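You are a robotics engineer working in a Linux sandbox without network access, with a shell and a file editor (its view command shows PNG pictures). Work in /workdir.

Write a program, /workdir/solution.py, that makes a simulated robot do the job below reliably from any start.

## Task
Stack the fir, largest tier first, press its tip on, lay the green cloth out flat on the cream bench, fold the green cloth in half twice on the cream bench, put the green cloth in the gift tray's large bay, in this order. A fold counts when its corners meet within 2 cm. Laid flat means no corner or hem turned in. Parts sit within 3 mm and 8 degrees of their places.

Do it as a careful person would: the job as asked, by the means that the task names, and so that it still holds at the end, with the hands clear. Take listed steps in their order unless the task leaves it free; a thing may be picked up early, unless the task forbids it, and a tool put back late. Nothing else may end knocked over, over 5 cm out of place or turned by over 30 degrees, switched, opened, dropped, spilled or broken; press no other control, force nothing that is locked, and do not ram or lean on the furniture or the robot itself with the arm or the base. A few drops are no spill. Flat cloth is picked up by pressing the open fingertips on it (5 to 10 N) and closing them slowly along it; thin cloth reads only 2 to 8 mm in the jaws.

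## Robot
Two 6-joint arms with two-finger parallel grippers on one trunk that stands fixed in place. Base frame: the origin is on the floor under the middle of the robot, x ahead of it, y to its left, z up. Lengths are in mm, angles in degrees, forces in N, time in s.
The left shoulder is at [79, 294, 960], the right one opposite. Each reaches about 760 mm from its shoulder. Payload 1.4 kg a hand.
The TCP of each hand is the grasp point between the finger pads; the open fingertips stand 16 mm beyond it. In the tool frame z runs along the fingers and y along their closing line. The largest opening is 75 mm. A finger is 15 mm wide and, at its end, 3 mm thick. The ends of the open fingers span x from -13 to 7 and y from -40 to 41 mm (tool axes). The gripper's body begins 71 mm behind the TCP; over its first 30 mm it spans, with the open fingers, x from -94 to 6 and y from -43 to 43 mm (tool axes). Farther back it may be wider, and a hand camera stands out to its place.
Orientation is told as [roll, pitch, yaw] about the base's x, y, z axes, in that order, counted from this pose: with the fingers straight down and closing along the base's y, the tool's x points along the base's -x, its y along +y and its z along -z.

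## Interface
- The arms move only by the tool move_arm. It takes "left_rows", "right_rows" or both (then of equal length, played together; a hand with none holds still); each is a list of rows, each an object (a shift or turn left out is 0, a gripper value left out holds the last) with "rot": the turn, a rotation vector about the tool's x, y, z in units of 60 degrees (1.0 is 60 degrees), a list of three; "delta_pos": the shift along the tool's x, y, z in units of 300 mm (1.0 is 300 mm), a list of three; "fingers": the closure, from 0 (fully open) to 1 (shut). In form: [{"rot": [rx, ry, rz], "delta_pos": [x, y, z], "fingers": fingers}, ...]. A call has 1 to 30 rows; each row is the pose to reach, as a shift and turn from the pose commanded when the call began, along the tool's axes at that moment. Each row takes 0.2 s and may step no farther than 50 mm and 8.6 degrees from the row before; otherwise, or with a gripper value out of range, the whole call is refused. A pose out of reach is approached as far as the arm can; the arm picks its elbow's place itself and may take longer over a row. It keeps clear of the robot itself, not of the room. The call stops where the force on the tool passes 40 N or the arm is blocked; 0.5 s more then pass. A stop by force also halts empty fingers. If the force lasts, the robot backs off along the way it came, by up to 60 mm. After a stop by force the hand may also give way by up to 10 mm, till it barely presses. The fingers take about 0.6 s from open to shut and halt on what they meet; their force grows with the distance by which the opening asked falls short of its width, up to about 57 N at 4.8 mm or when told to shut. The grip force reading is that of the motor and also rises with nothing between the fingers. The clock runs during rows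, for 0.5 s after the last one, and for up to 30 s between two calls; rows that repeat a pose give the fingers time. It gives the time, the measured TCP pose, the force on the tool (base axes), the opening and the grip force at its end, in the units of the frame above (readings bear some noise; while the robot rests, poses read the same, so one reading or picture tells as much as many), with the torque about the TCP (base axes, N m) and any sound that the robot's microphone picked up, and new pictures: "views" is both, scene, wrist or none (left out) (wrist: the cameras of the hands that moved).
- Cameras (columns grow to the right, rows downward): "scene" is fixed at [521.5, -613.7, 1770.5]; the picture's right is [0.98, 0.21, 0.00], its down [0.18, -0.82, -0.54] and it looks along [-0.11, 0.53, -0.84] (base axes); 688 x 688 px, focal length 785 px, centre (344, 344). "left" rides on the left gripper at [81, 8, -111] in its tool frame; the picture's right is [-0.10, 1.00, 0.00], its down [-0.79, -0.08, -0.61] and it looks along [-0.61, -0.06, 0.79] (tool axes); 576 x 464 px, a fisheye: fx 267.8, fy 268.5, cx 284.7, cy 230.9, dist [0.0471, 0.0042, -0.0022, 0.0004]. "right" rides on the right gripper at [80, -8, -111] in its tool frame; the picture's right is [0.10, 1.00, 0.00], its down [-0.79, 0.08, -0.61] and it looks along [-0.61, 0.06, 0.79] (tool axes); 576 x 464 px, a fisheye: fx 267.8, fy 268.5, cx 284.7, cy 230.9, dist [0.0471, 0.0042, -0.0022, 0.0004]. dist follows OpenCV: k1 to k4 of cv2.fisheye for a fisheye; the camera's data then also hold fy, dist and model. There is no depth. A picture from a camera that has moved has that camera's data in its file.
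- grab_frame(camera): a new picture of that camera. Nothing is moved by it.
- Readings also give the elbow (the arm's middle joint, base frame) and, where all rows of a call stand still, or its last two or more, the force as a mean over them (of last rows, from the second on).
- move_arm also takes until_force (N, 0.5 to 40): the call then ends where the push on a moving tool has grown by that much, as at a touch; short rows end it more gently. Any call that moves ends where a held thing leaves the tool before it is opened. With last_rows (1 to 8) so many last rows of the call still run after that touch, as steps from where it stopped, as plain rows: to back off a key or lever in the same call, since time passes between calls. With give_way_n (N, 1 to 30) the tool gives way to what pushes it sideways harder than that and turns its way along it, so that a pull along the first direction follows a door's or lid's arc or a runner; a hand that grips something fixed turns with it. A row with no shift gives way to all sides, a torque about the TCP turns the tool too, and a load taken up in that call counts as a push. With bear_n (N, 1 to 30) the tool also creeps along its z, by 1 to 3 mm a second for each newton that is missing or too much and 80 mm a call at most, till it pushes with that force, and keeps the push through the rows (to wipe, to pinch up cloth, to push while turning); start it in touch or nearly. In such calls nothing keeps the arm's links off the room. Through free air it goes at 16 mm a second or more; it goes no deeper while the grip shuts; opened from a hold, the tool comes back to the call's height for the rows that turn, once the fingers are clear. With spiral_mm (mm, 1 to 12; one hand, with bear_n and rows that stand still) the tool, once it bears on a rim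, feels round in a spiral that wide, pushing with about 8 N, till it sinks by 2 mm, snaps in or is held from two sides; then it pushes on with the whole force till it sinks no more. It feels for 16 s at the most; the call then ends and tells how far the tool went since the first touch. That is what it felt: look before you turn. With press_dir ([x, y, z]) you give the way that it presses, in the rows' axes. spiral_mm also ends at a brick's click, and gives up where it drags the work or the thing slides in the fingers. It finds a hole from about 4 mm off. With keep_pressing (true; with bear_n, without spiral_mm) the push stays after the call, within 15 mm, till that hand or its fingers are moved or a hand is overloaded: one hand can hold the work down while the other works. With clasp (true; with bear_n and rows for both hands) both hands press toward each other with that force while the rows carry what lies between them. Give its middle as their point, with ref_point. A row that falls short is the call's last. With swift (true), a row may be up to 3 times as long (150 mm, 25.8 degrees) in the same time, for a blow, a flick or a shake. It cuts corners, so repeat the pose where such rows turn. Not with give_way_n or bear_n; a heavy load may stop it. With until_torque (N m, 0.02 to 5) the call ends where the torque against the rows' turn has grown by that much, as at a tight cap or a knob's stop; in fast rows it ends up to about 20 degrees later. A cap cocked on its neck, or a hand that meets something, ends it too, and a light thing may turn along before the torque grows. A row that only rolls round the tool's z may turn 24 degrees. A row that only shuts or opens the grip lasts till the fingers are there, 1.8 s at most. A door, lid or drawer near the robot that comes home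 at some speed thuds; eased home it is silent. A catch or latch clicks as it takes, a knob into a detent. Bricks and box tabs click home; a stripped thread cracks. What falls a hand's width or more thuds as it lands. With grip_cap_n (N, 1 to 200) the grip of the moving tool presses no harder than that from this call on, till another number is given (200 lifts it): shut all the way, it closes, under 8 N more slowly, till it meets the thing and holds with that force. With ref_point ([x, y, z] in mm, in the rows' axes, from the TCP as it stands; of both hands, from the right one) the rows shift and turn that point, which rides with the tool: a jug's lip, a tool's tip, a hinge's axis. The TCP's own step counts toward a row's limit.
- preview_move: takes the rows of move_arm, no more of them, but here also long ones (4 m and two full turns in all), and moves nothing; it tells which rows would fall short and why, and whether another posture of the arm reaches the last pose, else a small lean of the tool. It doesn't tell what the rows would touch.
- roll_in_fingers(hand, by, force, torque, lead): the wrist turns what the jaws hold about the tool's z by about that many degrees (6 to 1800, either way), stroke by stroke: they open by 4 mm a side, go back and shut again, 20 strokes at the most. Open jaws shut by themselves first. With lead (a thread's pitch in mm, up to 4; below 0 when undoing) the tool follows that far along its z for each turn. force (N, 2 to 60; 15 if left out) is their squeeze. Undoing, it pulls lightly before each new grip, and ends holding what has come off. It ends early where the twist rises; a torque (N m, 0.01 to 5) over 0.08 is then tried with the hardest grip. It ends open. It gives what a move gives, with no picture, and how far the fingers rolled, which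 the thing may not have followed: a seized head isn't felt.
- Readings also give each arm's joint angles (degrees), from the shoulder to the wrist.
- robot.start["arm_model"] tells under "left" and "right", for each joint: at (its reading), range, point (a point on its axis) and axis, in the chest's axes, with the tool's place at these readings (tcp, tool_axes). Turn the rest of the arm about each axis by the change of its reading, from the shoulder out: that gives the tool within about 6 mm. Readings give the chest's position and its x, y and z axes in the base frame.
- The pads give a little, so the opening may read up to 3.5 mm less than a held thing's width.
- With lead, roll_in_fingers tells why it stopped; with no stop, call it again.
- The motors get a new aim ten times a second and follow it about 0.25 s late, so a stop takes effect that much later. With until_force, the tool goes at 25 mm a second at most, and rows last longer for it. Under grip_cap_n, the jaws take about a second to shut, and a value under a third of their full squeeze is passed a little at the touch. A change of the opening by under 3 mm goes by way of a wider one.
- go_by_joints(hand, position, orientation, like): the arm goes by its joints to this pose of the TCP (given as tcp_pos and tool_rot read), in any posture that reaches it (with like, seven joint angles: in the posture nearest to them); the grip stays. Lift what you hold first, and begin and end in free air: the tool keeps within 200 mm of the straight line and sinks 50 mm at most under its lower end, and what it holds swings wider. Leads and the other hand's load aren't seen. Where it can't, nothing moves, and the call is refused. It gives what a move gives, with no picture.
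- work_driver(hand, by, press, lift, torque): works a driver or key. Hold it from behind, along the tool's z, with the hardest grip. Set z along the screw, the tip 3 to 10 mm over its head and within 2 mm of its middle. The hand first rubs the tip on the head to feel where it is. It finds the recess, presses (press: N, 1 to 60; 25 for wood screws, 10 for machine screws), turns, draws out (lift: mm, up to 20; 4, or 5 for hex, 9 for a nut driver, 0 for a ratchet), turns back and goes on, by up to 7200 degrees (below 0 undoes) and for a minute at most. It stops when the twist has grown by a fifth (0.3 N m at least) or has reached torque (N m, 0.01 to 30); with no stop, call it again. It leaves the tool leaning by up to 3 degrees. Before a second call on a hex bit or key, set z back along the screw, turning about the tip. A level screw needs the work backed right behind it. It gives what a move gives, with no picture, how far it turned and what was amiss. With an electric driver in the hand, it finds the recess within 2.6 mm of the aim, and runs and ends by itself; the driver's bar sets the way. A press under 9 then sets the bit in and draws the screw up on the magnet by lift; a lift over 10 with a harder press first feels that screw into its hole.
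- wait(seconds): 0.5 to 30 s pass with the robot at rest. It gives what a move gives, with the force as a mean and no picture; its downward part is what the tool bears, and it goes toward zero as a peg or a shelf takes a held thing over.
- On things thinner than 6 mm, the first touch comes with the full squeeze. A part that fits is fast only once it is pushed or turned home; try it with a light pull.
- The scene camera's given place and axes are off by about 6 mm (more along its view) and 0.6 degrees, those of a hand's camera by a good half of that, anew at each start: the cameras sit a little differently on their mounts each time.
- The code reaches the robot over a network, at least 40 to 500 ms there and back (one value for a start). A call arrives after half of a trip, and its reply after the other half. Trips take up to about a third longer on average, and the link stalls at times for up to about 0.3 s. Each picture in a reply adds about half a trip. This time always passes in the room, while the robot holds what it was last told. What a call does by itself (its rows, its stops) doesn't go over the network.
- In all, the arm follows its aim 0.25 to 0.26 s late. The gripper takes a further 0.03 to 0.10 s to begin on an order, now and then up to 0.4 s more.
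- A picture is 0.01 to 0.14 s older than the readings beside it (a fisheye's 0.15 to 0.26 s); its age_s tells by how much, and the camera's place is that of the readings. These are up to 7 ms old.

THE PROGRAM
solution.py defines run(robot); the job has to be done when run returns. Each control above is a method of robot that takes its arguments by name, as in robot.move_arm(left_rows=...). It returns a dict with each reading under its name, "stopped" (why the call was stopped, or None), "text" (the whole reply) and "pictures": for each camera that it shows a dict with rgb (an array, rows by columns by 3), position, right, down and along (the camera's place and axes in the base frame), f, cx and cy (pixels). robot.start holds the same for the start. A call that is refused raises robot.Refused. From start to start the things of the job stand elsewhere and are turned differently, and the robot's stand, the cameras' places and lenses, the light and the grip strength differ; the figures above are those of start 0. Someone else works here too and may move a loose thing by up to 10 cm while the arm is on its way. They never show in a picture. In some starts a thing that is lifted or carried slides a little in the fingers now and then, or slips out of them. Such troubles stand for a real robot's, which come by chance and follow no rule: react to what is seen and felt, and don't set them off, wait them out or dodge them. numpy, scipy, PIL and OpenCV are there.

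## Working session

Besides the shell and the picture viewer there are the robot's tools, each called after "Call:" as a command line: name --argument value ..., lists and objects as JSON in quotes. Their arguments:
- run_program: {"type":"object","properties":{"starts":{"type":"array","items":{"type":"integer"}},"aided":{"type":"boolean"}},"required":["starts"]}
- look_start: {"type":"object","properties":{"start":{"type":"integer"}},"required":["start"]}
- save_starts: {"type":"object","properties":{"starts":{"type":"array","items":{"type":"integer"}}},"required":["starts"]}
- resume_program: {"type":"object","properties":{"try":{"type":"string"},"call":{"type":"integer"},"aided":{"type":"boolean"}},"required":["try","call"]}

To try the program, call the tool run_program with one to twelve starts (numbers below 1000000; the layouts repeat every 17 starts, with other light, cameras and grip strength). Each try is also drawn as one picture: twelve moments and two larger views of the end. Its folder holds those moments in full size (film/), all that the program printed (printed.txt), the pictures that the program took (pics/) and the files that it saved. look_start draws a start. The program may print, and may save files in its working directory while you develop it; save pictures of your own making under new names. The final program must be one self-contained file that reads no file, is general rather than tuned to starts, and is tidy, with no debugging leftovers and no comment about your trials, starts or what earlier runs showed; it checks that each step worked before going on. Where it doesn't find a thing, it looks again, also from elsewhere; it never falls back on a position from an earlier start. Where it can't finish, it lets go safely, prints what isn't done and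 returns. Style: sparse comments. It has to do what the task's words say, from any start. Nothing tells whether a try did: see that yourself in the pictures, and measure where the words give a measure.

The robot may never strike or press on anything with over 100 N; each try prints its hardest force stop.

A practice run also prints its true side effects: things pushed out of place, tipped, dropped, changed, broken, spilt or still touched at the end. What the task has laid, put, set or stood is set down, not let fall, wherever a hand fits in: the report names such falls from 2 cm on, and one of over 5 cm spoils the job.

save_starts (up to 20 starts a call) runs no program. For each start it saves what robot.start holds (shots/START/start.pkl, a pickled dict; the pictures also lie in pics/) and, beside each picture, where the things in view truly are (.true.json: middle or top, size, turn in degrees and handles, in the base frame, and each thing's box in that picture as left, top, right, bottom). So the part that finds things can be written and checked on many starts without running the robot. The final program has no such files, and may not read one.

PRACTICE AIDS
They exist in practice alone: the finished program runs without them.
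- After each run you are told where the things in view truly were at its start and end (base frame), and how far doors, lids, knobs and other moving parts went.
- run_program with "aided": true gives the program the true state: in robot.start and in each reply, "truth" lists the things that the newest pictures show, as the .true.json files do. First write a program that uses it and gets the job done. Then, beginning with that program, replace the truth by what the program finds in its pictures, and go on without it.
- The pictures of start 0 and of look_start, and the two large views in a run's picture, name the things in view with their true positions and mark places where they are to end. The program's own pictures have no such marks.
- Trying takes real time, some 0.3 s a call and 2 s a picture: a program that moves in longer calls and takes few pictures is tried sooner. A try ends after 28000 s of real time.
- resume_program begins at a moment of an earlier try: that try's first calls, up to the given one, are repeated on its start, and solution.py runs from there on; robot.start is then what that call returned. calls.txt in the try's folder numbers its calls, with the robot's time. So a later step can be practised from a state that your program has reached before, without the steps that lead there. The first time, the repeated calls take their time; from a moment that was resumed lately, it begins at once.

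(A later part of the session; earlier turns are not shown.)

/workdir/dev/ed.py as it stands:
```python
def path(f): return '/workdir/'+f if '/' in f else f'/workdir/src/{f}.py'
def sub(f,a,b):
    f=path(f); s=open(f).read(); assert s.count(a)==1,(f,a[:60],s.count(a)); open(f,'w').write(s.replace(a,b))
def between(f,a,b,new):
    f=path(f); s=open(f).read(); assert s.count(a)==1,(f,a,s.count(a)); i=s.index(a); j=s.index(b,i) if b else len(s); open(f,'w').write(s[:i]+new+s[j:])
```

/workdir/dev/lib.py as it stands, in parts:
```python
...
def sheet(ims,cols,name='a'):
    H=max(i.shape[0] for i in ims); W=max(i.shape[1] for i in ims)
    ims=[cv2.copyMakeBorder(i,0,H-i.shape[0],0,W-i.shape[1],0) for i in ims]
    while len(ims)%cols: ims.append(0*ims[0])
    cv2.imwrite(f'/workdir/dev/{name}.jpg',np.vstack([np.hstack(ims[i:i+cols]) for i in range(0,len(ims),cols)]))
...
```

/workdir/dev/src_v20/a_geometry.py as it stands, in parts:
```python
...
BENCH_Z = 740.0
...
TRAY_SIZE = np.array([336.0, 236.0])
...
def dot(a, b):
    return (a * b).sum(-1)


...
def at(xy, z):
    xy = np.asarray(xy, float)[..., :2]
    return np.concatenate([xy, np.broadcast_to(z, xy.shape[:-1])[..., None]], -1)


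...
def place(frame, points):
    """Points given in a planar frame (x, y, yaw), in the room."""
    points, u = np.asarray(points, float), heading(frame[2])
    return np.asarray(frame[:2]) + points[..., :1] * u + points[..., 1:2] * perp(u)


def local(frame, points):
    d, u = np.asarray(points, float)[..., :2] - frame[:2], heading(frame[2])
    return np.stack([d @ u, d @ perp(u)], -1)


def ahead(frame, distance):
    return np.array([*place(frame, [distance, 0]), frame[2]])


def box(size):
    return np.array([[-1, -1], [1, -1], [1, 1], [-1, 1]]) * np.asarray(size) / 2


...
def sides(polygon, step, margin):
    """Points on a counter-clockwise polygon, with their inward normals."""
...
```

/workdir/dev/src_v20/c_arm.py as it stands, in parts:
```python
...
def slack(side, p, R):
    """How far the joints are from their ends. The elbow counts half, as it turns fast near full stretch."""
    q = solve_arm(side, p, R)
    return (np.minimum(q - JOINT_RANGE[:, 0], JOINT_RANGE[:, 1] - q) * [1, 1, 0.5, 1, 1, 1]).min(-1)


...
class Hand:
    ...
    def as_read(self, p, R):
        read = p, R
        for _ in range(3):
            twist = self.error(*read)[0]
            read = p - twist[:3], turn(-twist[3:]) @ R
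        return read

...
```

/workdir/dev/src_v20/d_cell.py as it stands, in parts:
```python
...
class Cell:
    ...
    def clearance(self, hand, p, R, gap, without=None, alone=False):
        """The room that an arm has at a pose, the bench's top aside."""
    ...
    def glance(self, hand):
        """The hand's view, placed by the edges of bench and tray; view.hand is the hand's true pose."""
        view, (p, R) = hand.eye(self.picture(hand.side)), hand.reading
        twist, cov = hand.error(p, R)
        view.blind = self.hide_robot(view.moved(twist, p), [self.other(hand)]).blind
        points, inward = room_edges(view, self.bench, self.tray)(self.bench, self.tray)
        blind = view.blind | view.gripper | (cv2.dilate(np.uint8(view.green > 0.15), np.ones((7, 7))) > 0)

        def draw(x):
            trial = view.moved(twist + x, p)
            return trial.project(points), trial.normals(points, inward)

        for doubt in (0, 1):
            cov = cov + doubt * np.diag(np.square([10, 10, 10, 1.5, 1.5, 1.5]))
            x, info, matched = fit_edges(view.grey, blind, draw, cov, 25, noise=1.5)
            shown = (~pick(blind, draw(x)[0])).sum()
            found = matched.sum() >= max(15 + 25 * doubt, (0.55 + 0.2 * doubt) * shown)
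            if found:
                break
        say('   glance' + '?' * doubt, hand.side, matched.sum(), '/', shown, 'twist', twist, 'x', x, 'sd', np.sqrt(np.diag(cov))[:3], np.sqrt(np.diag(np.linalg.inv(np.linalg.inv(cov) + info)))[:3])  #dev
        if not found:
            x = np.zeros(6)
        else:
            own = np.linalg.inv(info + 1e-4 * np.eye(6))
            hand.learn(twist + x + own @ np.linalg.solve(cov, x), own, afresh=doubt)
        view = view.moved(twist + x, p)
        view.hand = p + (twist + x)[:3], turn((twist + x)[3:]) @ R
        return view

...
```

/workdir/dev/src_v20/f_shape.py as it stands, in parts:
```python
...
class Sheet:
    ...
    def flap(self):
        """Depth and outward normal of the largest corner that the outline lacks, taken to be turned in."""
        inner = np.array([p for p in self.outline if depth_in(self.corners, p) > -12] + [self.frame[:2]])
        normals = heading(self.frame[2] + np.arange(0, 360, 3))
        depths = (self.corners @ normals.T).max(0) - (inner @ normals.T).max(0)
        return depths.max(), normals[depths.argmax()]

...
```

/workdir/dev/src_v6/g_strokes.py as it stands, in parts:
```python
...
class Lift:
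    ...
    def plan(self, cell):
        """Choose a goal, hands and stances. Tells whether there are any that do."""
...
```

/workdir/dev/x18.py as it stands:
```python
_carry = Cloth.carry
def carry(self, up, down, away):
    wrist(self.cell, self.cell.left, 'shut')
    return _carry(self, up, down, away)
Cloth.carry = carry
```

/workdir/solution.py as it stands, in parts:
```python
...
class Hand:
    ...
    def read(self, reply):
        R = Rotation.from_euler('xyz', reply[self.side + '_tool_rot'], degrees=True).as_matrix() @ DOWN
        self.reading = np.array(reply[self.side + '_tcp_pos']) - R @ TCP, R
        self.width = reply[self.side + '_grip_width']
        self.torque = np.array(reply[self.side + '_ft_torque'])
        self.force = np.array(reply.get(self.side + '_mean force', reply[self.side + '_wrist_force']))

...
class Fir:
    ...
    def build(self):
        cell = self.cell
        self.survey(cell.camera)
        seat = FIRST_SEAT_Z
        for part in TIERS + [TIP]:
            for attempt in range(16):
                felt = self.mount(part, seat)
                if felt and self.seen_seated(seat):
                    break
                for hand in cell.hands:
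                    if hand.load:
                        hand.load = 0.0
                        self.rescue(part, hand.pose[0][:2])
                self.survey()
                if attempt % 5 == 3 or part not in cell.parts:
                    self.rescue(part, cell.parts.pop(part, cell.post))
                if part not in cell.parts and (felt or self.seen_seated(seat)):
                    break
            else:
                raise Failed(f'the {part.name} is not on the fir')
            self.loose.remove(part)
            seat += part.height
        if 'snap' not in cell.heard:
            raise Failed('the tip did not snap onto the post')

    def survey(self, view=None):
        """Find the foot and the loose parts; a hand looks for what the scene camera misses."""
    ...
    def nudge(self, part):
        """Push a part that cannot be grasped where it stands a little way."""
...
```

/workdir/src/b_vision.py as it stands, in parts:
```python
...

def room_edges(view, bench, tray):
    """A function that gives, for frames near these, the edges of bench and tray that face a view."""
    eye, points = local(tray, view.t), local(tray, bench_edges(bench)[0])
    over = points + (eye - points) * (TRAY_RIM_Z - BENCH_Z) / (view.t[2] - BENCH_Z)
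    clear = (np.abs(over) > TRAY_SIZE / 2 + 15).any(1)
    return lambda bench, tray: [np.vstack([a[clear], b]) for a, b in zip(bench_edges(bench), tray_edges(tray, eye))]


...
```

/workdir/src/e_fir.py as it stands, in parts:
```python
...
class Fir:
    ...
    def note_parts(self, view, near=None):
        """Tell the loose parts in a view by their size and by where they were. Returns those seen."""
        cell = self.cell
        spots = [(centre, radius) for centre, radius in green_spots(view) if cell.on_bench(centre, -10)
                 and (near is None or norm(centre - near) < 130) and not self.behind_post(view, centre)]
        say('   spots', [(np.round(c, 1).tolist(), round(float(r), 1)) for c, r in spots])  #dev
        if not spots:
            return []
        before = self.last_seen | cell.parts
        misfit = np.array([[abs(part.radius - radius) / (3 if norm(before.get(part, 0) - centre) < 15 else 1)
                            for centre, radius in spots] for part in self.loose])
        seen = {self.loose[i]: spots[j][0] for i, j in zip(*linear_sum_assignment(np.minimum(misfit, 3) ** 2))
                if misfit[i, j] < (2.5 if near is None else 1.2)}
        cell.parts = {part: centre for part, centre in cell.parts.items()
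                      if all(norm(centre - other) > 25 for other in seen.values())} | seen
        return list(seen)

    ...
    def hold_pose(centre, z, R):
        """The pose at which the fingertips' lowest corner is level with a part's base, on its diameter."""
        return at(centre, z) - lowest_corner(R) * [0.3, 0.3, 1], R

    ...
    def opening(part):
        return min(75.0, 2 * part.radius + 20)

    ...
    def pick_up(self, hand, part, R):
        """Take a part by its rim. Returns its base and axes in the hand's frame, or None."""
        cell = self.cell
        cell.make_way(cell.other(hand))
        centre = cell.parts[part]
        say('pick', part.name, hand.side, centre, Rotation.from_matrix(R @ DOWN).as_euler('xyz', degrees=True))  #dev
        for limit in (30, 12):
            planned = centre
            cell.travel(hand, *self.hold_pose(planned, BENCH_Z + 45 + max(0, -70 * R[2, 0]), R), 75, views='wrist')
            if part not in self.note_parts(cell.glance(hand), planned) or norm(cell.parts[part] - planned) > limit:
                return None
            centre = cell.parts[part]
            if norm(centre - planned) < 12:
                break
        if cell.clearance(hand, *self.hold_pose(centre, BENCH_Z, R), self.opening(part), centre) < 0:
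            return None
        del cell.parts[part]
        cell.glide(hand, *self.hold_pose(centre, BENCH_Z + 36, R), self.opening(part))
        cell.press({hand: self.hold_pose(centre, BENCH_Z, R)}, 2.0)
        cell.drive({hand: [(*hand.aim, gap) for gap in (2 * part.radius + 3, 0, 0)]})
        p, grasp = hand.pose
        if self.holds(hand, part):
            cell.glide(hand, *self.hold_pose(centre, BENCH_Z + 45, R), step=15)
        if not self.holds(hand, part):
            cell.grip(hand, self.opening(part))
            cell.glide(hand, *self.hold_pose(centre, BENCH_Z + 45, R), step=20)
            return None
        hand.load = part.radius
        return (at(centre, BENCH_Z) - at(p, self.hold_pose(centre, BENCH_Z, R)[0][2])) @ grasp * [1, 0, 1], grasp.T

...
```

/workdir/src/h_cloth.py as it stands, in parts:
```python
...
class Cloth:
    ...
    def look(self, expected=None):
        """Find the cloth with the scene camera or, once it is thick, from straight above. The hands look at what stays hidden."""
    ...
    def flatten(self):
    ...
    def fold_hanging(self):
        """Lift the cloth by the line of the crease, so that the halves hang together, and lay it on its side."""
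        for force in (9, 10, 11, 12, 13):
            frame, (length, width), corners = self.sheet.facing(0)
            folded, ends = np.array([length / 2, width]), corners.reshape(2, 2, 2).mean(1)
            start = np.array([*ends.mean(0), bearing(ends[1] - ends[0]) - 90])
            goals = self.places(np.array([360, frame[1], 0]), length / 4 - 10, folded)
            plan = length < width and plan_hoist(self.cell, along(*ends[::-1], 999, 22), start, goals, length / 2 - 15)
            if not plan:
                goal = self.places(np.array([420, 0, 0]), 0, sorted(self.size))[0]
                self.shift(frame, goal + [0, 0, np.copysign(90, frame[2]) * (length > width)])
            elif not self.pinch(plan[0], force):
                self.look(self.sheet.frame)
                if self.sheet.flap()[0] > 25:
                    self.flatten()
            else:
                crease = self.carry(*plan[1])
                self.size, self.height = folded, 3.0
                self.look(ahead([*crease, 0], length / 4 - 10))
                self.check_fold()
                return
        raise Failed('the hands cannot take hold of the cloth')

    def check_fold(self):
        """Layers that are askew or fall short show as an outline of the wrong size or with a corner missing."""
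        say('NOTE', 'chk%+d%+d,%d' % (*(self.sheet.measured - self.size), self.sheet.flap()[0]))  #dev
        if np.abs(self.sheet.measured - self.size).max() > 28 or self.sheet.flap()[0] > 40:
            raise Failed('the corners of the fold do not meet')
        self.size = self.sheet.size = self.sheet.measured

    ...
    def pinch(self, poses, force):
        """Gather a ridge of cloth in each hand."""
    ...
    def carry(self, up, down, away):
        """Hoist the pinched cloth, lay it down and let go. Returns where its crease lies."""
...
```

```bash
cd /workdir; (python3 dev/t41.py foot -2 > dev/o1.txt 2>&1 &) ; python3 dev/t41.py foot -3 > dev/o2.txt 2>&1; sleep 8; tail -qn1 dev/o1.txt dev/o2.txt; for f in 1 2; do awk '{m+=$(NF-2); d+=$NF} END {print m, d}' <(head -40 dev/o$f.txt); done
```

```text
240 [1.1 2.4 3.2 4.4 7.2] [0.3 0.5 0.7 0.8 1.2]
240 [1.4 2.7 4.7 5.7 7.8] [0.3 0.5 0.7 0.8 1.4]
38.14 5
37.98 4
```

```bash
cd /workdir; python3 - <<'E'
import sys; sys.path.insert(0,'dev')
from ed import *
sub('b_vision','''def room_edges(view, bench, tray):''','''def tray_foot(tray, eye):
    """The same for the lower edges of its outer walls, which from close by could be taken for the rim."""
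    points, inward = sides(box(TRAY_SIZE - 1.3), 10, 10)
    facing = dot(points - eye, inward) > 15
    return at(place(tray, points[facing]), BENCH_Z), place([0, 0, tray[2]], -inward[facing])


def room_edges(view, bench, tray):''')
sub('d_cell','''        points, inward = room_edges(view, self.bench, self.tray)(self.bench, self.tray)
''','''        points, inward = map(np.vstack, zip(room_edges(view, self.bench, self.tray)(self.bench, self.tray),
                                            tray_foot(self.tray, local(self.tray, view.t))))
''')
sub('e_fir','''        if cell.clearance(hand, *self.hold_pose(centre, BENCH_Z, R), self.opening(part), centre) < 0:
            return None
''','''        if (cell.clearance(hand, *self.hold_pose(centre, BENCH_Z, R), self.opening(part), centre) < 0
                or min(slack(hand.side, *hand.as_read(*self.hold_pose(centre, BENCH_Z + z, R))) for z in (0, 36)) < -1):
            return None
''')
sub('e_fir',"- centre) < 15 else 1)","- centre) < 20 else 1)")
sub('h_cloth','''        for force in (9, 10, 11, 12, 13):
''','''        force = 9
        for _ in range(7):
''')
sub('h_cloth','''* (length > width)])
            elif not self.pinch(plan[0], force):
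                self.look(self.sheet.frame)
                if self.sheet.flap()[0] > 25:
                    self.flatten()
            else:
                crease = self.carry(*plan[1])
                self.size, self.height = folded, 3.0
                self.look(ahead([*crease, 0], length / 4 - 10))
                self.check_fold()
                return
''','''* (length > width)])
            elif self.pinch(plan[0], force):
                crease = self.carry(*plan[1])
                self.size, self.height = folded, 3.0
                self.look(ahead([*crease, 0], length / 4 - 10))
                return self.check_fold()
            else:
                force = min(force + 1, 13)
                self.look(self.sheet.frame)
            if self.sheet.flap()[0] > 25 or (np.tile(self.size, 2) - self.sheet.hems).max() > 13:
                self.flatten()
''')
E
sed -n 1,108p src/c_arm.py; cat src/f_shape.py
```

```text
# -------------------------------------------------------------------- arms

SHOULDER = {'left': np.array([60.0, 300.0, 960.0]), 'right': np.array([60.0, -300.0, 960.0])}
UPPER_ARM, FOREARM, ELBOW_KINK, WRIST_LINK = 264.0, 252.2, 13.76, 74.0
JOINT_RANGE = np.array([[-140, 140], [-60, 112], [27, 165], [-85, 85], [8, 172], [-114, 114]], float)
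TCP = np.array([0.0, 0.0, -16.0])
WRIST = np.array([-44.0, 0.0, -182.4])
STIFFNESS = np.array([400.0, 400.0, 400.0, 20.0, 15.0, 10.0]) * 1000  # N mm a radian
FRICTION = 0.4
PLATFORM = (np.array([-20.0, 0.0, 0.0]), np.array([360.0, 860.0]), 793.0, 853.0)


def solve_arm(side, p, R):
    """Joint angles for poses; out of reach shows as an elbow below its range."""
    x, y, z = np.moveaxis(R, -1, 0)
    w = p + R @ WRIST - SHOULDER[side]
    out = at(unit(w[..., :2]), 0.0)
    pitch = np.degrees(np.arctan2(dot(z, out), z[..., 2])) % 360
    link = heading(pitch)
    span = np.stack([w[..., 2], norm(w[..., :2]) - 20], -1) - WRIST_LINK * link
    c = (dot(span, span) - UPPER_ARM ** 2 - FOREARM ** 2) / (2 * UPPER_ARM * FOREARM)
    bend = np.degrees(np.arccos(np.clip(c, -1, 1)))
    lift = bearing(span) - bearing([UPPER_ARM, 0] + FOREARM * heading(bend))
    axis = link[..., 1:] * UP - link[..., :1] * out
    return np.stack([bearing(w), lift, bend + ELBOW_KINK - 100 * np.maximum(c - 1, 0), pitch - lift - bend - ELBOW_KINK,
                     np.degrees(np.arccos(dot(z[..., :2], perp(out)))),
                     np.degrees(np.arctan2(dot(y, axis), -dot(x, axis)))], -1)


def pose_arm(side, q):
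    """A point on each joint's axis, the axes, and the hand's pose."""
    plane = turn([0, 0, q[0]])
    shoulder = SHOULDER[side] + 20 * plane[:, 0]
    elbow = shoulder + plane @ turn([0, q[1], 0]) @ UP * UPPER_ARM
    wrist = elbow + plane @ turn([0, q[1] + q[2] - ELBOW_KINK, 0]) @ UP * FOREARM
    link = plane @ turn([0, q[1] + q[2] + q[3] - 180, 0])
    centre = wrist - WRIST_LINK * link[:, 2]
    R = link @ turn([90 - q[4], 0, 0]) @ turn([0, 0, -q[5]]) @ DOWN
    points = np.array([SHOULDER[side], shoulder, elbow, wrist, centre, centre])
    axes = np.array([UP, plane[:, 1], plane[:, 1], plane[:, 1], link[:, 0], R[:, 2]])
    return points, axes, (centre - R @ WRIST, R)


def slack(side, p, R):
    """How far the joints are from their ends. The elbow counts half, as it turns fast near full stretch."""
    q = solve_arm(side, p, R)
    return (np.minimum(q - JOINT_RANGE[:, 0], JOINT_RANGE[:, 1] - q) * [1, 1, 0.5, 1, 1, 1]).min(-1)


def lowest_corner(R):
    """From a hand's point to the corner on which its leaning fingertips touch down."""
    return R[:, 0] * (-13 if R[2, 0] > 0 else 6)


def hand_balls(p, R, gap):
    """The gripper and its camera as spheres (x, y, z, radius)."""
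    finger = np.array([[3, 2, -2, 2], [-3, 2, -2, 2], [3, 3, -15, 3], [-13, 3, -16, 3], [3, 5, -30, 5],
                       [-25, 4, -33, 4], [0, 9, -52, 9], [-40, 4, -46, 4], [-60, 4, -55, 4],
                       [-76, 4, -60, 4], [-90, 4, -64, 4], [-3, 14, -80, 14], [-30, 14, -80, 14]], float)
    finger[:, 1] += gap / 2
    body = [[x, y, -102, 20] for x in (-12, -44, -76) for y in (-25, 25)]
    body += [[-44, 0, -135, 38], [-44, 0, -182, 36], [25, 0, -140, 10], [55, 0, -135, 12], [93, 0, -142, 24]]
    balls = np.vstack([finger, finger * [1, -1, 1, 1], body])
    return np.column_stack([p + balls[:, :3] @ R.T, balls[:, 3]])


def link_balls(side, p, R):
    """The arm as spheres: first its mount and upper arm (eight), then forearm and wrist."""
    (mount, shoulder, elbow, wrist, centre, _), axes, _ = pose_arm(side, solve_arm(side, p, R))
    kink = np.cross(unit(wrist - elbow), axes[2]) * 45
    points = [mount - 70 * UP, *np.linspace(shoulder, elbow, 7), *np.linspace(elbow + kink, wrist, 7),
              centre + 55 * axes[4]]
    return np.column_stack([points, np.full(len(points), 44.0)])


def arm_balls(side, p, R, gap):
    return np.vstack([hand_balls(p, R, gap), link_balls(side, p, R)])


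def lowest(balls):
    return (balls[:, 2] - balls[:, 3]).min()


def ball_gap(a, b):
    return (cdist(a[:, :3], b[:, :3]) - a[:, None, 3] - b[:, 3]).min()


def block_gap(balls, block):
    frame, size, low, high = block
    d = np.column_stack([np.abs(local(frame, balls)) - size / 2,
                         np.abs(balls[:, 2] - (low + high) / 2) - (high - low) / 2])
    return (norm(np.maximum(d, 0)) + np.minimum(d.max(1), 0) - balls[:, 3]).min()


def tray_gap(balls, tray):
    spots = local(tray, balls)
    outside = np.abs(spots) - TRAY_SIZE / 2
    hollows = [(size / 2 - np.abs(spots - centre)).min(1) for centre, size in ((BAY_CENTRE, BAY_SIZE), SMALL_BAY)]
    level = np.max([norm(np.maximum(outside, 0)) + np.minimum(outside.max(1), 0), *hollows], 0)
    d = np.column_stack([level, balls[:, 2] - TRAY_RIM_Z])
    return (norm(np.maximum(d, 0)) + np.minimum(d.max(1), 0) - balls[:, 3]).min()


def pillar_gap(balls, centre, radius, top):
    d = np.column_stack([norm(balls[:, :2] - centre) - radius, balls[:, 2] - top])
    return (norm(np.maximum(d, 0)) + np.minimum(d.max(1), 0) - balls[:, 3]).min()


# ------------------------------------------------------- the cloth's shape

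CLOTH_SIZE = np.array([374.0, 298.0])
HELD_WIDTH = 0.6


def find_outline(views, bench, z):
    """The largest green patch on the bench as counter-clockwise points 2 mm apart, or None.

    Each place is judged by the first view that shows it.
    """
    low = -BENCH_SIZE / 2 - 10
    cells = at(place(bench, grid(low, -low, 1.0)), z)
    green = np.zeros(cells.shape[:2], np.float32)
    for view in views[::-1]:
        green = np.where(view.sample(view.blind, cells), green, view.sample(view.green, cells))
    green = cv2.GaussianBlur(green, (0, 0), 1.0)
    if (green > 0.07).sum() < 8000:
        return None
    mask = np.uint8(green > 0.4 * np.median(green[green > 0.07]))
    mask = cv2.morphologyEx(cv2.morphologyEx(mask, cv2.MORPH_OPEN, np.ones((3, 3))), cv2.MORPH_CLOSE, np.ones((9, 9)))
    contour = max(cv2.findContours(mask, cv2.RETR_EXTERNAL, cv2.CHAIN_APPROX_NONE)[0], key=cv2.contourArea)
    points = gaussian_filter1d(contour[:, 0, ::-1] + low, 1.5, axis=0, mode='wrap')
    length = np.cumsum(norm(points - np.roll(points, 1, 0)))
    points = np.column_stack([np.interp(np.arange(length[0], length[-1], 2), length, c) for c in points.T])
    return place(bench, points) if area(points) > 8000 else None


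def area(polygon):
    return cv2.contourArea(np.float32(polygon))


def centroid(polygon):
    moments = cv2.moments(np.float32(polygon))
    return np.array([moments['m10'], moments['m01']]) / moments['m00']


def depth_in(polygon, point):
    return cv2.pointPolygonTest(np.float32(polygon), tuple(map(float, point)), True)


def outward_normals(outline):
    return -perp(unit(np.roll(outline, -4, 0) - np.roll(outline, 4, 0)))


def fit_sheet(outline, shown, size, expected=None):
    """Corners of the sheet of this size whose hems run along most of the outline; the first side is size[0] long."""
    normals, middle = outward_normals(outline) * shown[:, None], centroid(outline)
    angles, offsets = np.arange(0, 360, 2), np.arange(-120, 121, 2.0)
    facing = heading(angles) @ normals.T > np.cos(np.radians(17))
    reach = heading(angles) @ (outline - middle).T
    shift = heading(angles[:90]) @ (np.zeros(2) if expected is None else expected[:2] - middle)
    bands = []
    for width in size:
        votes = np.array([np.exp(-((r[f, None] - width / 2 - offsets) / 9) ** 2).sum(0) for r, f in zip(reach, facing)])
        votes = np.sqrt(votes[:90] + 10) + np.sqrt(votes[90:, ::-1] + 10)
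        votes -= np.minimum(np.abs(offsets - shift[:, None]) * (0.01 if expected is None else 0.08), 3.5)
        bands.append((votes.max(1), offsets[votes.argmax(1)]))
    skew = wrap(angles[:90, None] - angles[:90] - 90, 180)
    merit = bands[0][0][:, None] + bands[1][0] - (skew / 5) ** 2
    if expected is not None:
        merit -= 3 * (np.abs(wrap(angles[:90, None] - expected[2], 180)) > 45)
    i, j = np.unravel_index(merit.argmax(), merit.shape)
    sign = np.sign(perp(heading(angles[i])) @ heading(angles[j]))
    axes = np.array([heading(angles[i]), sign * heading(angles[j])])
    corners = middle + np.linalg.solve(axes, (box(size) + [bands[0][1][i], sign * bands[1][1][j]]).T).T
    return np.array([hem_crossing(outline, normals, *np.roll(corners, 1 - k, 0)[:3]) for k in range(4)])


def hem_crossing(outline, normals, before, corner, after):
    """Where the two hems would meet, judged from their stretches nearest to the corner."""
    rows, values = [], []
    for end, side in ((before, 1), (after, -1)):
        u = unit(end - corner)
        n = side * perp(u)
        s, d = (outline - corner) @ u, (outline - corner) @ n
        usable = (normals @ n > 0.94) & (np.abs(d) < 20) & (s > 0) & (s < norm(end - corner))
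        A, line = np.column_stack([np.ones(len(s)), s / 100]), np.zeros(2)
        for spread in (15, 8, 5, 4):
            weights = usable * np.exp(-s / 60) / (1 + ((d - A @ line) / spread) ** 4)
            line = np.linalg.solve(A.T @ (A * weights[:, None]) + np.diag([0.01, 0.3]), A.T @ (weights * d))
        rows.append(n - u * line[1] / 100)
        values.append(line[0])
    return corner + np.linalg.solve(rows, values)


class Sheet:
    """The cloth as it lies: its outline, and the corners that it would have if it lay flat."""

    def __init__(self, outline, shown, size, expected=None):
        self.outline, self.shown, self.size = outline, shown, size
        self.corners = fit_sheet(outline, shown, size, expected)
        c = self.corners
        self.frame = np.array([*c.mean(0), bearing(c[1] + c[2] - c[0] - c[3])])
        self.hems = norm(c - np.roll(c, -1, 0))
        self.measured = self.hems.reshape(2, 2).mean(0)

    def flap(self):
        """Depth and outward normal of the largest corner that the outline lacks, taken to be turned in."""
        inner = np.array([p for p in self.outline if depth_in(self.corners, p) > -12] + [self.frame[:2]])
        normals = heading(self.frame[2] + np.arange(0, 360, 3))
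        depths = (self.corners @ normals.T).max(0) - (inner @ normals.T).max(0)
        return depths.max(), normals[depths.argmax()]

    def facing(self, yaw):
        """The frame and the size, turned by quarter turns to point nearest to a yaw, and the corners in that order."""
        turns = int(round(wrap(yaw - self.frame[2]) / 90))
        frame = np.array([*self.frame[:2], yaw + wrap(self.frame[2] - yaw, 90)])
        return frame, np.roll(self.size, turns), np.roll(self.corners, -turns, 0)

    def spots(self, margin, step):
        """Points on the cloth, at least so far from its outline."""
        points = grid(self.outline.min(0), self.outline.max(0), step).reshape(-1, 2)
        return points[[depth_in(self.outline[::3], point) > margin for point in points]]

    def shows_in(self, view):
        """Whether a hand's view has the outline where it was, rather than somewhere near."""
        points, normals = self.outline[self.shown][::6], outward_normals(self.outline)[self.shown][::6]
        shifts = grid([-120, -120], [121, 121], 8).reshape(-1, 2)
        green = cv2.morphologyEx(np.uint8(view.green > 0.05), cv2.MORPH_CLOSE, np.ones((15, 15)))
        kind = np.float32(np.where(view.blind | view.gripper, 0, np.where(green, 1, -1)))
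        inside, outside = (view.sample(kind, at(points + k * normals + shifts[:, None], BENCH_Z + 2)) for k in (-10, 10))
        fits = (inside - outside > 1.5).sum(1)
        say('   shows', fits.max(), round(fits[norm(shifts) < 20].max() / max(fits.max(), 1), 2))  #dev
        return fits[norm(shifts) < 20].max() >= 0.9 * fits.max() - 3
```

```bash
cd /workdir; python3 - <<'E'
import sys; sys.path.insert(0,'dev')
from ed import *
sub('e_fir','''                self.survey()
                if attempt % 5''','''                if attempt % 3 == 2 and part in cell.parts:
                    self.nudge(part)
                self.survey()
                if attempt % 5''')
E
dev/build.sh dev/xlib.py dev/x18.py; python3 -c "import ast;ast.parse(open('solution.py').read())"; cp -r src dev/src_v21
```

```text
2418 solution.py
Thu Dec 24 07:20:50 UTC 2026
```

Call:
run_program --starts '[173,185,187,188,189,190,191,193,194,195,196,197]' --aided true

```text
start 173: the program ran to its end; ended at 673 s after 288 calls; force stops 0; side effects: none; picture: runs/064_start173/film.png
truly, at the start (base frame, mm): largest fir tier middle [432.0, -137.0, 748.0], turned -89.0 degrees; large fir tier middle [564.0, -148.0, 748.0], turned -126.0 degrees; middle fir tier middle [327.0, -132.0, 748.0], turned 52.0 degrees; small fir tier middle [583.0, -225.0, 748.0], turned -55.0 degrees; smallest fir tier middle [685.0, -131.0, 748.0], turned 111.0 degrees; fir tip middle [463.0, -201.0, 755.0], turned -3.0 degrees; green cloth middle [538.0, 130.0, 742.0], its own corners [[334.0, 189.0, 741.0], [617.0, 135.0, 742.0], [753.0, 97.0, 741.0], [573.0, 173.0, 741.0]], 65% lying open; cream bench top [557.0, -95.0, 740.0], turned -90.0 degrees; gift tray's large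 bay top [532.0, -390.0, 745.0], turned -90.0 degrees; fir tree foot middle [367.0, -340.0, 809.0], turned -90.0 degrees; gift tray middle [482.0, -390.0, 755.0], turned -90.0 degrees
truly, at the end (base frame, mm): largest fir tier middle [367.0, -342.0, 787.0], turned -121.0 degrees; large fir tier middle [367.0, -342.0, 804.0], turned 163.0 degrees; middle fir tier middle [367.0, -342.0, 821.0], turned 33.0 degrees; small fir tier middle [367.0, -342.0, 838.0], turned -111.0 degrees; smallest fir tier middle [367.0, -342.0, 855.0], turned 39.0 degrees; fir tip middle [367.0, -342.0, 879.0], turned -25.0 degrees; green cloth middle [539.0, -391.0, 748.0], its own corners [[468.0, -300.0, 746.0], [467.0, -301.0, 746.0], [470.0, -302.0, 749.0], [465.0, -309.0, 751.0]], 27% lying open; cream bench top [557.0, -95.0, 740.0], turned -90.0 degrees; gift tray's large bay top [532.0, -390.0, 745.0], turned -90.0 degrees; fir tree foot middle [367.0, -342.0, 809.0], turned -90.0 degrees; gift tray middle [482.0, -390.0, 755.0], turned -90.0 degrees

start 185: the program ran to its end; ended at 714 s after 316 calls; force stops 0; side effects: none; picture: runs/064_start185/film.png
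truly, at the start (base frame, mm): largest fir tier middle [401.0, -59.0, 748.0], turned -110.0 degrees; large fir tier middle [649.0, 44.0, 748.0], turned -144.0 degrees; middle fir tier middle [311.0, -34.0, 748.0], turned 90.0 degrees; small fir tier middle [550.0, 18.0, 748.0], turned -8.0 degrees; smallest fir tier middle [448.0, 33.0, 748.0], turned 122.0 degrees; fir tip middle [616.0, -71.0, 755.0], turned -136.0 degrees; green cloth middle [543.0, 253.0, 742.0], its own corners [[351.0, 344.0, 741.0], [623.0, 245.0, 742.0], [750.0, 186.0, 741.0], [583.0, 292.0, 741.0]], 65% lying open; cream bench top [557.0, 55.0, 740.0], turned -90.0 degrees; gift tray's large bay top [532.0, -240.0, 745.0], turned -90.0 degrees; fir tree foot middle [367.0, -190.0, 809.0], turned -90.0 degrees; gift tray middle [482.0, -240.0, 755.0], turned -90.0 degrees
truly, at the end (base frame, mm): largest fir tier middle [368.0, -190.0, 787.0], turned -97.0 degrees; large fir tier middle [368.0, -190.0, 804.0], turned 139.0 degrees; middle fir tier middle [367.0, -190.0, 821.0], turned 81.0 degrees; small fir tier middle [368.0, -190.0, 838.0], turned 16.0 degrees; smallest fir tier middle [368.0, -190.0, 855.0], turned 72.0 degrees; fir tip middle [367.0, -190.0, 880.0], turned 170.0 degrees; green cloth middle [547.0, -236.0, 748.0], its own corners [[490.0, -135.0, 746.0], [488.0, -138.0, 746.0], [483.0, -142.0, 748.0], [480.0, -148.0, 749.0]], 28% lying open; cream bench top [557.0, 55.0, 740.0], turned -90.0 degrees; gift tray's large bay top [532.0, -240.0, 745.0], turned -90.0 degrees; fir tree foot middle [368.0, -190.0, 809.0], turned -90.0 degrees; gift tray middle [482.0, -240.0, 755.0], turned -90.0 degrees

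start 187: the program ran to its end; ended at 698 s after 304 calls; force stops 0; side effects: none; picture: runs/064_start187/film.png
truly, at the start (base frame, mm): largest fir tier middle [271.0, 13.0, 748.0], turned 148.0 degrees; large fir tier middle [526.0, -23.0, 748.0], turned -95.0 degrees; middle fir tier middle [359.0, 57.0, 748.0], turned -61.0 degrees; small fir tier middle [607.0, -57.0, 748.0], turned -74.0 degrees; smallest fir tier middle [395.0, -84.0, 748.0], turned -167.0 degrees; fir tip middle [454.0, -74.0, 755.0], turned 111.0 degrees; green cloth middle [484.0, 314.0, 742.0], its own corners [[339.0, 469.0, 741.0], [555.0, 278.0, 742.0], [652.0, 175.0, 741.0], [537.0, 334.0, 741.0]], 65% lying open; cream bench top [507.0, 55.0, 740.0], turned -90.0 degrees; gift tray's large bay top [482.0, -240.0, 745.0], turned -90.0 degrees; fir tree foot middle [317.0, -190.0, 809.0], turned -90.0 degrees; gift tray middle [432.0, -240.0, 755.0], turned -90.0 degrees
truly, at the end (base frame, mm): largest fir tier middle [316.0, -194.0, 787.0], turned 108.0 degrees; large fir tier middle [317.0, -194.0, 804.0], turned -151.0 degrees; middle fir tier middle [317.0, -194.0, 821.0], turned -116.0 degrees; small fir tier middle [317.0, -194.0, 838.0], turned -143.0 degrees; smallest fir tier middle [316.0, -194.0, 855.0], turned 160.0 degrees; fir tip middle [316.0, -194.0, 880.0], turned 73.0 degrees; green cloth middle [487.0, -237.0, 748.0], its own corners [[416.0, -146.0, 746.0], [414.0, -148.0, 746.0], [418.0, -148.0, 748.0], [414.0, -154.0, 749.0]], 26% lying open; cream bench top [507.0, 55.0, 740.0], turned -90.0 degrees; gift tray's large bay top [482.0, -240.0, 745.0], turned -90.0 degrees; fir tree foot middle [316.0, -195.0, 809.0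], turned -89.0 degrees; gift tray middle [432.0, -240.0, 755.0], turned -90.0 degrees

start 188: the program ran to its end; ended at 593 s after 282 calls; force stops 0; side effects: none; picture: runs/064_start188/film.png
truly, at the start (base frame, mm): largest fir tier middle [375.0, -70.0, 748.0], turned -91.0 degrees; large fir tier middle [572.0, -104.0, 748.0], turned 12.0 degrees; middle fir tier middle [238.0, -157.0, 748.0], turned -81.0 degrees; small fir tier middle [218.0, -70.0, 748.0], turned -119.0 degrees; smallest fir tier middle [432.0, -144.0, 748.0], turned -145.0 degrees; fir tip middle [357.0, -156.0, 755.0], turned 7.0 degrees; green cloth middle [472.0, 143.0, 742.0], its own corners [[288.0, 251.0, 741.0], [550.0, 129.0, 742.0], [672.0, 55.0, 741.0], [516.0, 178.0, 741.0]], 65% lying open; cream bench top [457.0, -45.0, 740.0], turned -90.0 degrees; gift tray's large bay top [432.0, -340.0, 745.0], turned -90.0 degrees; fir tree foot middle [267.0, -290.0, 809.0], turned -90.0 degrees; gift tray middle [382.0, -340.0, 755.0], turned -90.0 degrees
truly, at the end (base frame, mm): largest fir tier middle [268.0, -290.0, 787.0], turned -145.0 degrees; large fir tier middle [268.0, -290.0, 804.0], turned -67.0 degrees; middle fir tier middle [268.0, -289.0, 821.0], turned -86.0 degrees; small fir tier middle [268.0, -290.0, 838.0], turned -102.0 degrees; smallest fir tier middle [268.0, -290.0, 855.0], turned 175.0 degrees; fir tip middle [268.0, -290.0, 880.0], turned -17.0 degrees; green cloth middle [432.0, -336.0, 748.0], its own corners [[361.0, -246.0, 746.0], [360.0, -248.0, 746.0], [362.0, -248.0, 749.0], [357.0, -256.0, 749.0]], 27% lying open; cream bench top [457.0, -45.0, 740.0], turned -90.0 degrees; gift tray's large bay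 top [432.0, -340.0, 745.0], turned -90.0 degrees; fir tree foot middle [268.0, -290.0, 809.0], turned -90.0 degrees; gift tray middle [382.0, -340.0, 755.0], turned -90.0 degrees

start 189: the program ran to its end; ended at 638 s after 283 calls; force stops 0; side effects: none; picture: runs/064_start189/film.png
truly, at the start (base frame, mm): largest fir tier middle [478.0, -87.0, 748.0], turned 127.0 degrees; large fir tier middle [691.0, -71.0, 748.0], turned -129.0 degrees; middle fir tier middle [393.0, -137.0, 748.0], turned 168.0 degrees; small fir tier middle [556.0, -177.0, 748.0], turned -100.0 degrees; smallest fir tier middle [566.0, -78.0, 748.0], turned 65.0 degrees; fir tip middle [331.0, -121.0, 755.0], turned -26.0 degrees; green cloth middle [519.0, 178.0, 742.0], its own corners [[338.0, 290.0, 741.0], [597.0, 162.0, 742.0], [717.0, 88.0, 741.0], [563.0, 213.0, 741.0]], 65% lying open; cream bench top [557.0, -45.0, 740.0], turned -90.0 degrees; gift tray's large bay top [532.0, -340.0, 745.0], turned -90.0 degrees; fir tree foot middle [367.0, -290.0, 809.0], turned -90.0 degrees; gift tray middle [482.0, -340.0, 755.0], turned -90.0 degrees
truly, at the end (base frame, mm): largest fir tier middle [368.0, -290.0, 787.0], turned 86.0 degrees; large fir tier middle [368.0, -290.0, 804.0], turned 176.0 degrees; middle fir tier middle [368.0, -290.0, 821.0], turned 173.0 degrees; small fir tier middle [368.0, -290.0, 838.0], turned -153.0 degrees; smallest fir tier middle [368.0, -290.0, 855.0], turned -3.0 degrees; fir tip middle [367.0, -290.0, 880.0], turned -40.0 degrees; green cloth middle [532.0, -325.0, 748.0], its own corners [[462.0, -234.0, 746.0], [462.0, -234.0, 747.0], [461.0, -236.0, 747.0], [457.0, -242.0, 749.0]], 27% lying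 open; cream bench top [557.0, -45.0, 740.0], turned -90.0 degrees; gift tray's large bay top [532.0, -340.0, 745.0], turned -90.0 degrees; fir tree foot middle [367.0, -291.0, 809.0], turned -90.0 degrees; gift tray middle [482.0, -340.0, 755.0], turned -90.0 degrees

start 190: the program ran to its end; ended at 567 s after 279 calls; force stops 0; side effects: none; picture: runs/064_start190/film.png
truly, at the start (base frame, mm): largest fir tier middle [432.0, -137.0, 748.0], turned -89.0 degrees; large fir tier middle [564.0, -148.0, 748.0], turned -126.0 degrees; middle fir tier middle [327.0, -132.0, 748.0], turned 52.0 degrees; small fir tier middle [583.0, -225.0, 748.0], turned -55.0 degrees; smallest fir tier middle [685.0, -131.0, 748.0], turned 111.0 degrees; fir tip middle [463.0, -201.0, 755.0], turned -3.0 degrees; green cloth middle [538.0, 130.0, 742.0], its own corners [[334.0, 189.0, 741.0], [617.0, 135.0, 742.0], [753.0, 97.0, 741.0], [573.0, 173.0, 741.0]], 65% lying open; cream bench top [557.0, -95.0, 740.0], turned -90.0 degrees; gift tray's large bay top [532.0, -390.0, 745.0], turned -90.0 degrees; fir tree foot middle [367.0, -340.0, 809.0], turned -90.0 degrees; gift tray middle [482.0, -390.0, 755.0], turned -90.0 degrees
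truly, at the end (base frame, mm): largest fir tier middle [367.0, -341.0, 787.0], turned -132.0 degrees; large fir tier middle [368.0, -341.0, 804.0], turned 167.0 degrees; middle fir tier middle [367.0, -341.0, 821.0], turned 21.0 degrees; small fir tier middle [367.0, -341.0, 838.0], turned -121.0 degrees; smallest fir tier middle [367.0, -341.0, 855.0], turned 17.0 degrees; fir tip middle [367.0, -341.0, 880.0], turned -25.0 degrees; green cloth middle [533.0, -380.0, 748.0], its own corners [[464.0, -293.0, 746.0], [461.0, -294.0, 746.0], [456.0, -294.0, 747.0], [450.0, -305.0, 749.0]], 28% lying open; cream bench top [557.0, -95.0, 740.0], turned -90.0 degrees; gift tray's large bay top [532.0, -390.0, 745.0], turned -90.0 degrees; fir tree foot middle [367.0, -341.0, 809.0], turned -90.0 degrees; gift tray middle [482.0, -390.0, 755.0], turned -90.0 degrees

start 191: the program ran to its end; ended at 609 s after 275 calls; force stops 0; side effects: none; picture: runs/064_start191/film.png
truly, at the start (base frame, mm): largest fir tier middle [334.0, -164.0, 748.0], turned -70.0 degrees; large fir tier middle [597.0, -58.0, 748.0], turned 154.0 degrees; middle fir tier middle [245.0, -145.0, 748.0], turned 63.0 degrees; small fir tier middle [486.0, -80.0, 748.0], turned 93.0 degrees; smallest fir tier middle [414.0, -61.0, 748.0], turned -105.0 degrees; fir tip middle [256.0, -76.0, 755.0], turned 159.0 degrees; green cloth middle [432.0, 202.0, 742.0], its own corners [[277.0, 347.0, 741.0], [506.0, 171.0, 742.0], [609.0, 76.0, 741.0], [483.0, 227.0, 741.0]], 65% lying open; cream bench top [457.0, -45.0, 740.0], turned -90.0 degrees; gift tray's large bay top [432.0, -340.0, 745.0], turned -90.0 degrees; fir tree foot middle [267.0, -290.0, 809.0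], turned -90.0 degrees; gift tray middle [382.0, -340.0, 755.0], turned -90.0 degrees
truly, at the end (base frame, mm): largest fir tier middle [267.0, -291.0, 787.0], turned -106.0 degrees; large fir tier middle [267.0, -291.0, 804.0], turned 3.0 degrees; middle fir tier middle [267.0, -290.0, 821.0], turned 33.0 degrees; small fir tier middle [267.0, -291.0, 838.0], turned 5.0 degrees; smallest fir tier middle [267.0, -290.0, 855.0], turned -159.0 degrees; fir tip middle [267.0, -291.0, 879.0], turned 114.0 degrees; green cloth middle [437.0, -330.0, 748.0], its own corners [[367.0, -241.0, 746.0], [365.0, -242.0, 746.0], [364.0, -243.0, 748.0], [360.0, -248.0, 749.0]], 27% lying open; cream bench top [457.0, -45.0, 740.0], turned -90.0 degrees; gift tray's large bay top [432.0, -340.0, 745.0], turned -90.0 degrees; fir tree foot middle [267.0, -291.0, 809.0], turned -90.0 degrees; gift tray middle [382.0, -340.0, 755.0], turned -90.0 degrees

start 193: the program ran to its end; ended at 547 s after 268 calls; force stops 0; side effects: none; picture: runs/064_start193/film.png
truly, at the start (base frame, mm): largest fir tier middle [322.0, -98.0, 748.0], turned 154.0 degrees; large fir tier middle [421.0, -122.0, 748.0], turned -50.0 degrees; middle fir tier middle [262.0, -177.0, 748.0], turned -172.0 degrees; small fir tier middle [394.0, -227.0, 748.0], turned 60.0 degrees; smallest fir tier middle [479.0, -220.0, 748.0], turned 55.0 degrees; fir tip middle [537.0, -111.0, 755.0], turned -38.0 degrees; green cloth middle [386.0, 126.0, 742.0], its own corners [[197.0, 222.0, 741.0], [466.0, 116.0, 742.0], [591.0, 53.0, 741.0], [427.0, 164.0, 741.0]], 65% lying open; cream bench top [457.0, -95.0, 740.0], turned -90.0 degrees; gift tray's large bay top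 [432.0, -390.0, 745.0], turned -90.0 degrees; fir tree foot middle [267.0, -340.0, 809.0], turned -90.0 degrees; gift tray middle [382.0, -390.0, 755.0], turned -90.0 degrees
truly, at the end (base frame, mm): largest fir tier middle [267.0, -341.0, 787.0], turned 105.0 degrees; large fir tier middle [268.0, -341.0, 804.0], turned -108.0 degrees; middle fir tier middle [268.0, -341.0, 821.0], turned 145.0 degrees; small fir tier middle [268.0, -341.0, 838.0], turned 36.0 degrees; smallest fir tier middle [268.0, -341.0, 855.0], turned -7.0 degrees; fir tip middle [267.0, -341.0, 879.0], turned -122.0 degrees; green cloth middle [443.0, -382.0, 748.0], its own corners [[376.0, -287.0, 746.0], [374.0, -289.0, 746.0], [379.0, -290.0, 748.0], [374.0, -295.0, 749.0]], 26% lying open; cream bench top [457.0, -95.0, 740.0], turned -90.0 degrees; gift tray's large bay top [432.0, -390.0, 745.0], turned -90.0 degrees; fir tree foot middle [267.0, -341.0, 809.0], turned -90.0 degrees; gift tray middle [382.0, -390.0, 755.0], turned -90.0 degrees

start 194: the program ran to its end; ended at 947 s after 442 calls; force stops 0; side effects: none; picture: runs/064_start194/film.png
truly, at the start (base frame, mm): largest fir tier middle [641.0, -30.0, 748.0], turned -56.0 degrees; large fir tier middle [544.0, 17.0, 748.0], turned 99.0 degrees; middle fir tier middle [354.0, -75.0, 748.0], turned 154.0 degrees; small fir tier middle [446.0, 55.0, 748.0], turned 50.0 degrees; smallest fir tier middle [513.0, -57.0, 748.0], turned 66.0 degrees; fir tip middle [325.0, 54.0, 755.0], turned -18.0 degrees; green cloth middle [519.0, 316.0, 742.0], its own corners [[353.0, 448.0, 741.0], [595.0, 290.0, 742.0], [705.0, 203.0, 741.0], [567.0, 345.0, 741.0]], 65% lying open; cream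 bench top [557.0, 55.0, 740.0], turned -90.0 degrees; gift tray's large bay top [532.0, -240.0, 745.0], turned -90.0 degrees; fir tree foot middle [367.0, -190.0, 809.0], turned -90.0 degrees; gift tray middle [482.0, -240.0, 755.0], turned -90.0 degrees
truly, at the end (base frame, mm): largest fir tier middle [368.0, -190.0, 787.0], turned -53.0 degrees; large fir tier middle [368.0, -190.0, 804.0], turned 45.0 degrees; middle fir tier middle [368.0, -189.0, 821.0], turned 147.0 degrees; small fir tier middle [368.0, -189.0, 838.0], turned -3.0 degrees; smallest fir tier middle [368.0, -189.0, 855.0], turned 28.0 degrees; fir tip middle [368.0, -190.0, 879.0], turned -68.0 degrees; green cloth middle [529.0, -228.0, 748.0], its own corners [[455.0, -136.0, 746.0], [455.0, -140.0, 747.0], [459.0, -138.0, 749.0], [454.0, -146.0, 749.0]], 26% lying open; cream bench top [557.0, 55.0, 740.0], turned -90.0 degrees; gift tray's large bay top [532.0, -240.0, 745.0], turned -90.0 degrees; fir tree foot middle [368.0, -190.0, 809.0], turned -88.0 degrees; gift tray middle [482.0, -240.0, 755.0], turned -90.0 degrees

start 195: the program ran to its end; ended at 576 s after 280 calls; force stops 0; side effects: none; picture: runs/064_start195/film.png
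truly, at the start (base frame, mm): largest fir tier middle [301.0, -116.0, 748.0], turned -109.0 degrees; large fir tier middle [508.0, -49.0, 748.0], turned 95.0 degrees; middle fir tier middle [414.0, -72.0, 748.0], turned 128.0 degrees; small fir tier middle [339.0, 7.0, 748.0], turned 163.0 degrees; smallest fir tier middle [234.0, -13.0, 748.0], turned -100.0 degrees; fir tip middle [421.0, -3.0, 755.0], turned -134.0 degrees; green cloth middle [438.0, 216.0, 742.0], its own corners [[271.0, 347.0, 741.0], [514.0, 191.0, 742.0], [626.0, 105.0, 741.0], [486.0, 245.0, 741.0]], 65% lying open; cream bench top [457.0, 5.0, 740.0], turned -90.0 degrees; gift tray's large bay top [432.0, -290.0, 745.0], turned -90.0 degrees; fir tree foot middle [267.0, -240.0, 809.0], turned -90.0 degrees; gift tray middle [382.0, -290.0, 755.0], turned -90.0 degrees
truly, at the end (base frame, mm): largest fir tier middle [268.0, -240.0, 787.0], turned -118.0 degrees; large fir tier middle [267.0, -240.0, 804.0], turned 22.0 degrees; middle fir tier middle [268.0, -240.0, 821.0], turned 113.0 degrees; small fir tier middle [267.0, -240.0, 838.0], turned 103.0 degrees; smallest fir tier middle [267.0, -240.0, 855.0], turned -40.0 degrees; fir tip middle [267.0, -240.0, 879.0], turned 164.0 degrees; green cloth middle [442.0, -292.0, 748.0], its own corners [[380.0, -194.0, 746.0], [377.0, -196.0, 746.0], [382.0, -198.0, 748.0], [376.0, -204.0, 748.0]], 27% lying open; cream bench top [457.0, 5.0, 740.0], turned -90.0 degrees; gift tray's large bay top [432.0, -290.0, 745.0], turned -90.0 degrees; fir tree foot middle [267.0, -240.0, 809.0], turned -90.0 degrees; gift tray middle [382.0, -290.0, 755.0], turned -90.0 degrees

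start 196: the program ran to its end; ended at 742 s after 291 calls; force stops 0; side effects: none; picture: runs/064_start196/film.png
truly, at the start (base frame, mm): largest fir tier middle [274.0, -114.0, 748.0], turned -19.0 degrees; large fir tier middle [567.0, -85.0, 748.0], turned 95.0 degrees; middle fir tier middle [229.0, 69.0, 748.0], turned -93.0 degrees; small fir tier middle [452.0, -54.0, 748.0], turned 97.0 degrees; smallest fir tier middle [372.0, -100.0, 748.0], turned 77.0 degrees; fir tip middle [452.0, 3.0, 755.0], turned 105.0 degrees; green cloth middle [462.0, 218.0, 742.0], its own corners [[297.0, 351.0, 741.0], [538.0, 192.0, 742.0], [648.0, 104.0, 741.0], [511.0, 246.0, 741.0]], 65% lying open; cream bench top [507.0, 5.0, 740.0], turned -90.0 degrees; gift tray's large bay top [482.0, -290.0, 745.0], turned -90.0 degrees; fir tree foot middle [317.0, -240.0, 809.0], turned -90.0 degrees; gift tray middle [432.0, -290.0, 755.0], turned -90.0 degrees
truly, at the end (base frame, mm): largest fir tier middle [318.0, -243.0, 787.0], turned -42.0 degrees; large fir tier middle [318.0, -243.0, 804.0], turned 36.0 degrees; middle fir tier middle [318.0, -243.0, 821.0], turned -24.0 degrees; small fir tier middle [318.0, -243.0, 838.0], turned -152.0 degrees; smallest fir tier middle [318.0, -243.0, 855.0], turned 48.0 degrees; fir tip middle [318.0, -243.0, 879.0], turned 31.0 degrees; green cloth middle [491.0, -282.0, 748.0], its own corners [[427.0, -184.0, 746.0], [425.0, -186.0, 746.0], [429.0, -189.0, 748.0], [425.0, -193.0, 748.0]], 26% lying open; cream bench top [507.0, 5.0, 740.0], turned -90.0 degrees; gift tray's large bay top [482.0, -290.0, 745.0], turned -90.0 degrees; fir tree foot middle [318.0, -243.0, 809.0], turned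 -90.0 degrees; gift tray middle [432.0, -290.0, 755.0], turned -90.0 degrees

start 197: the program ran to its end; ended at 630 s after 298 calls; force stops 0; side effects: none; picture: runs/064_start197/film.png
truly, at the start (base frame, mm): largest fir tier middle [305.0, -36.0, 748.0], turned -11.0 degrees; large fir tier middle [604.0, 64.0, 748.0], turned 107.0 degrees; middle fir tier middle [206.0, 28.0, 748.0], turned -92.0 degrees; small fir tier middle [394.0, 56.0, 748.0], turned -117.0 degrees; smallest fir tier middle [381.0, -61.0, 748.0], turned 118.0 degrees; fir tip middle [279.0, 43.0, 755.0], turned 130.0 degrees; green cloth middle [427.0, 270.0, 742.0], its own corners [[229.0, 348.0, 741.0], [507.0, 268.0, 742.0], [638.0, 217.0, 741.0], [465.0, 310.0, 741.0]], 65% lying open; cream bench top [457.0, 55.0, 740.0], turned -90.0 degrees; gift tray's large bay top [432.0, -240.0, 745.0], turned -90.0 degrees; fir tree foot middle [267.0, -190.0, 809.0], turned -90.0 degrees; gift tray middle [382.0, -240.0, 755.0], turned -90.0 degrees
truly, at the end (base frame, mm): largest fir tier middle [267.0, -193.0, 787.0], turned -43.0 degrees; large fir tier middle [267.0, -193.0, 804.0], turned -134.0 degrees; middle fir tier middle [267.0, -193.0, 821.0], turned -35.0 degrees; small fir tier middle [267.0, -193.0, 838.0], turned 178.0 degrees; smallest fir tier middle [267.0, -193.0, 855.0], turned 94.0 degrees; fir tip middle [267.0, -193.0, 879.0], turned 94.0 degrees; green cloth middle [435.0, -232.0, 748.0], its own corners [[364.0, -143.0, 746.0], [362.0, -145.0, 746.0], [362.0, -145.0, 748.0], [358.0, -151.0, 749.0]], 27% lying open; cream bench top [457.0, 55.0, 740.0], turned -90.0 degrees; gift tray's large bay top [432.0, -240.0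, 745.0], turned -90.0 degrees; fir tree foot middle [267.0, -193.0, 809.0], turned -90.0 degrees; gift tray middle [382.0, -240.0, 755.0], turned -90.0 degrees
```

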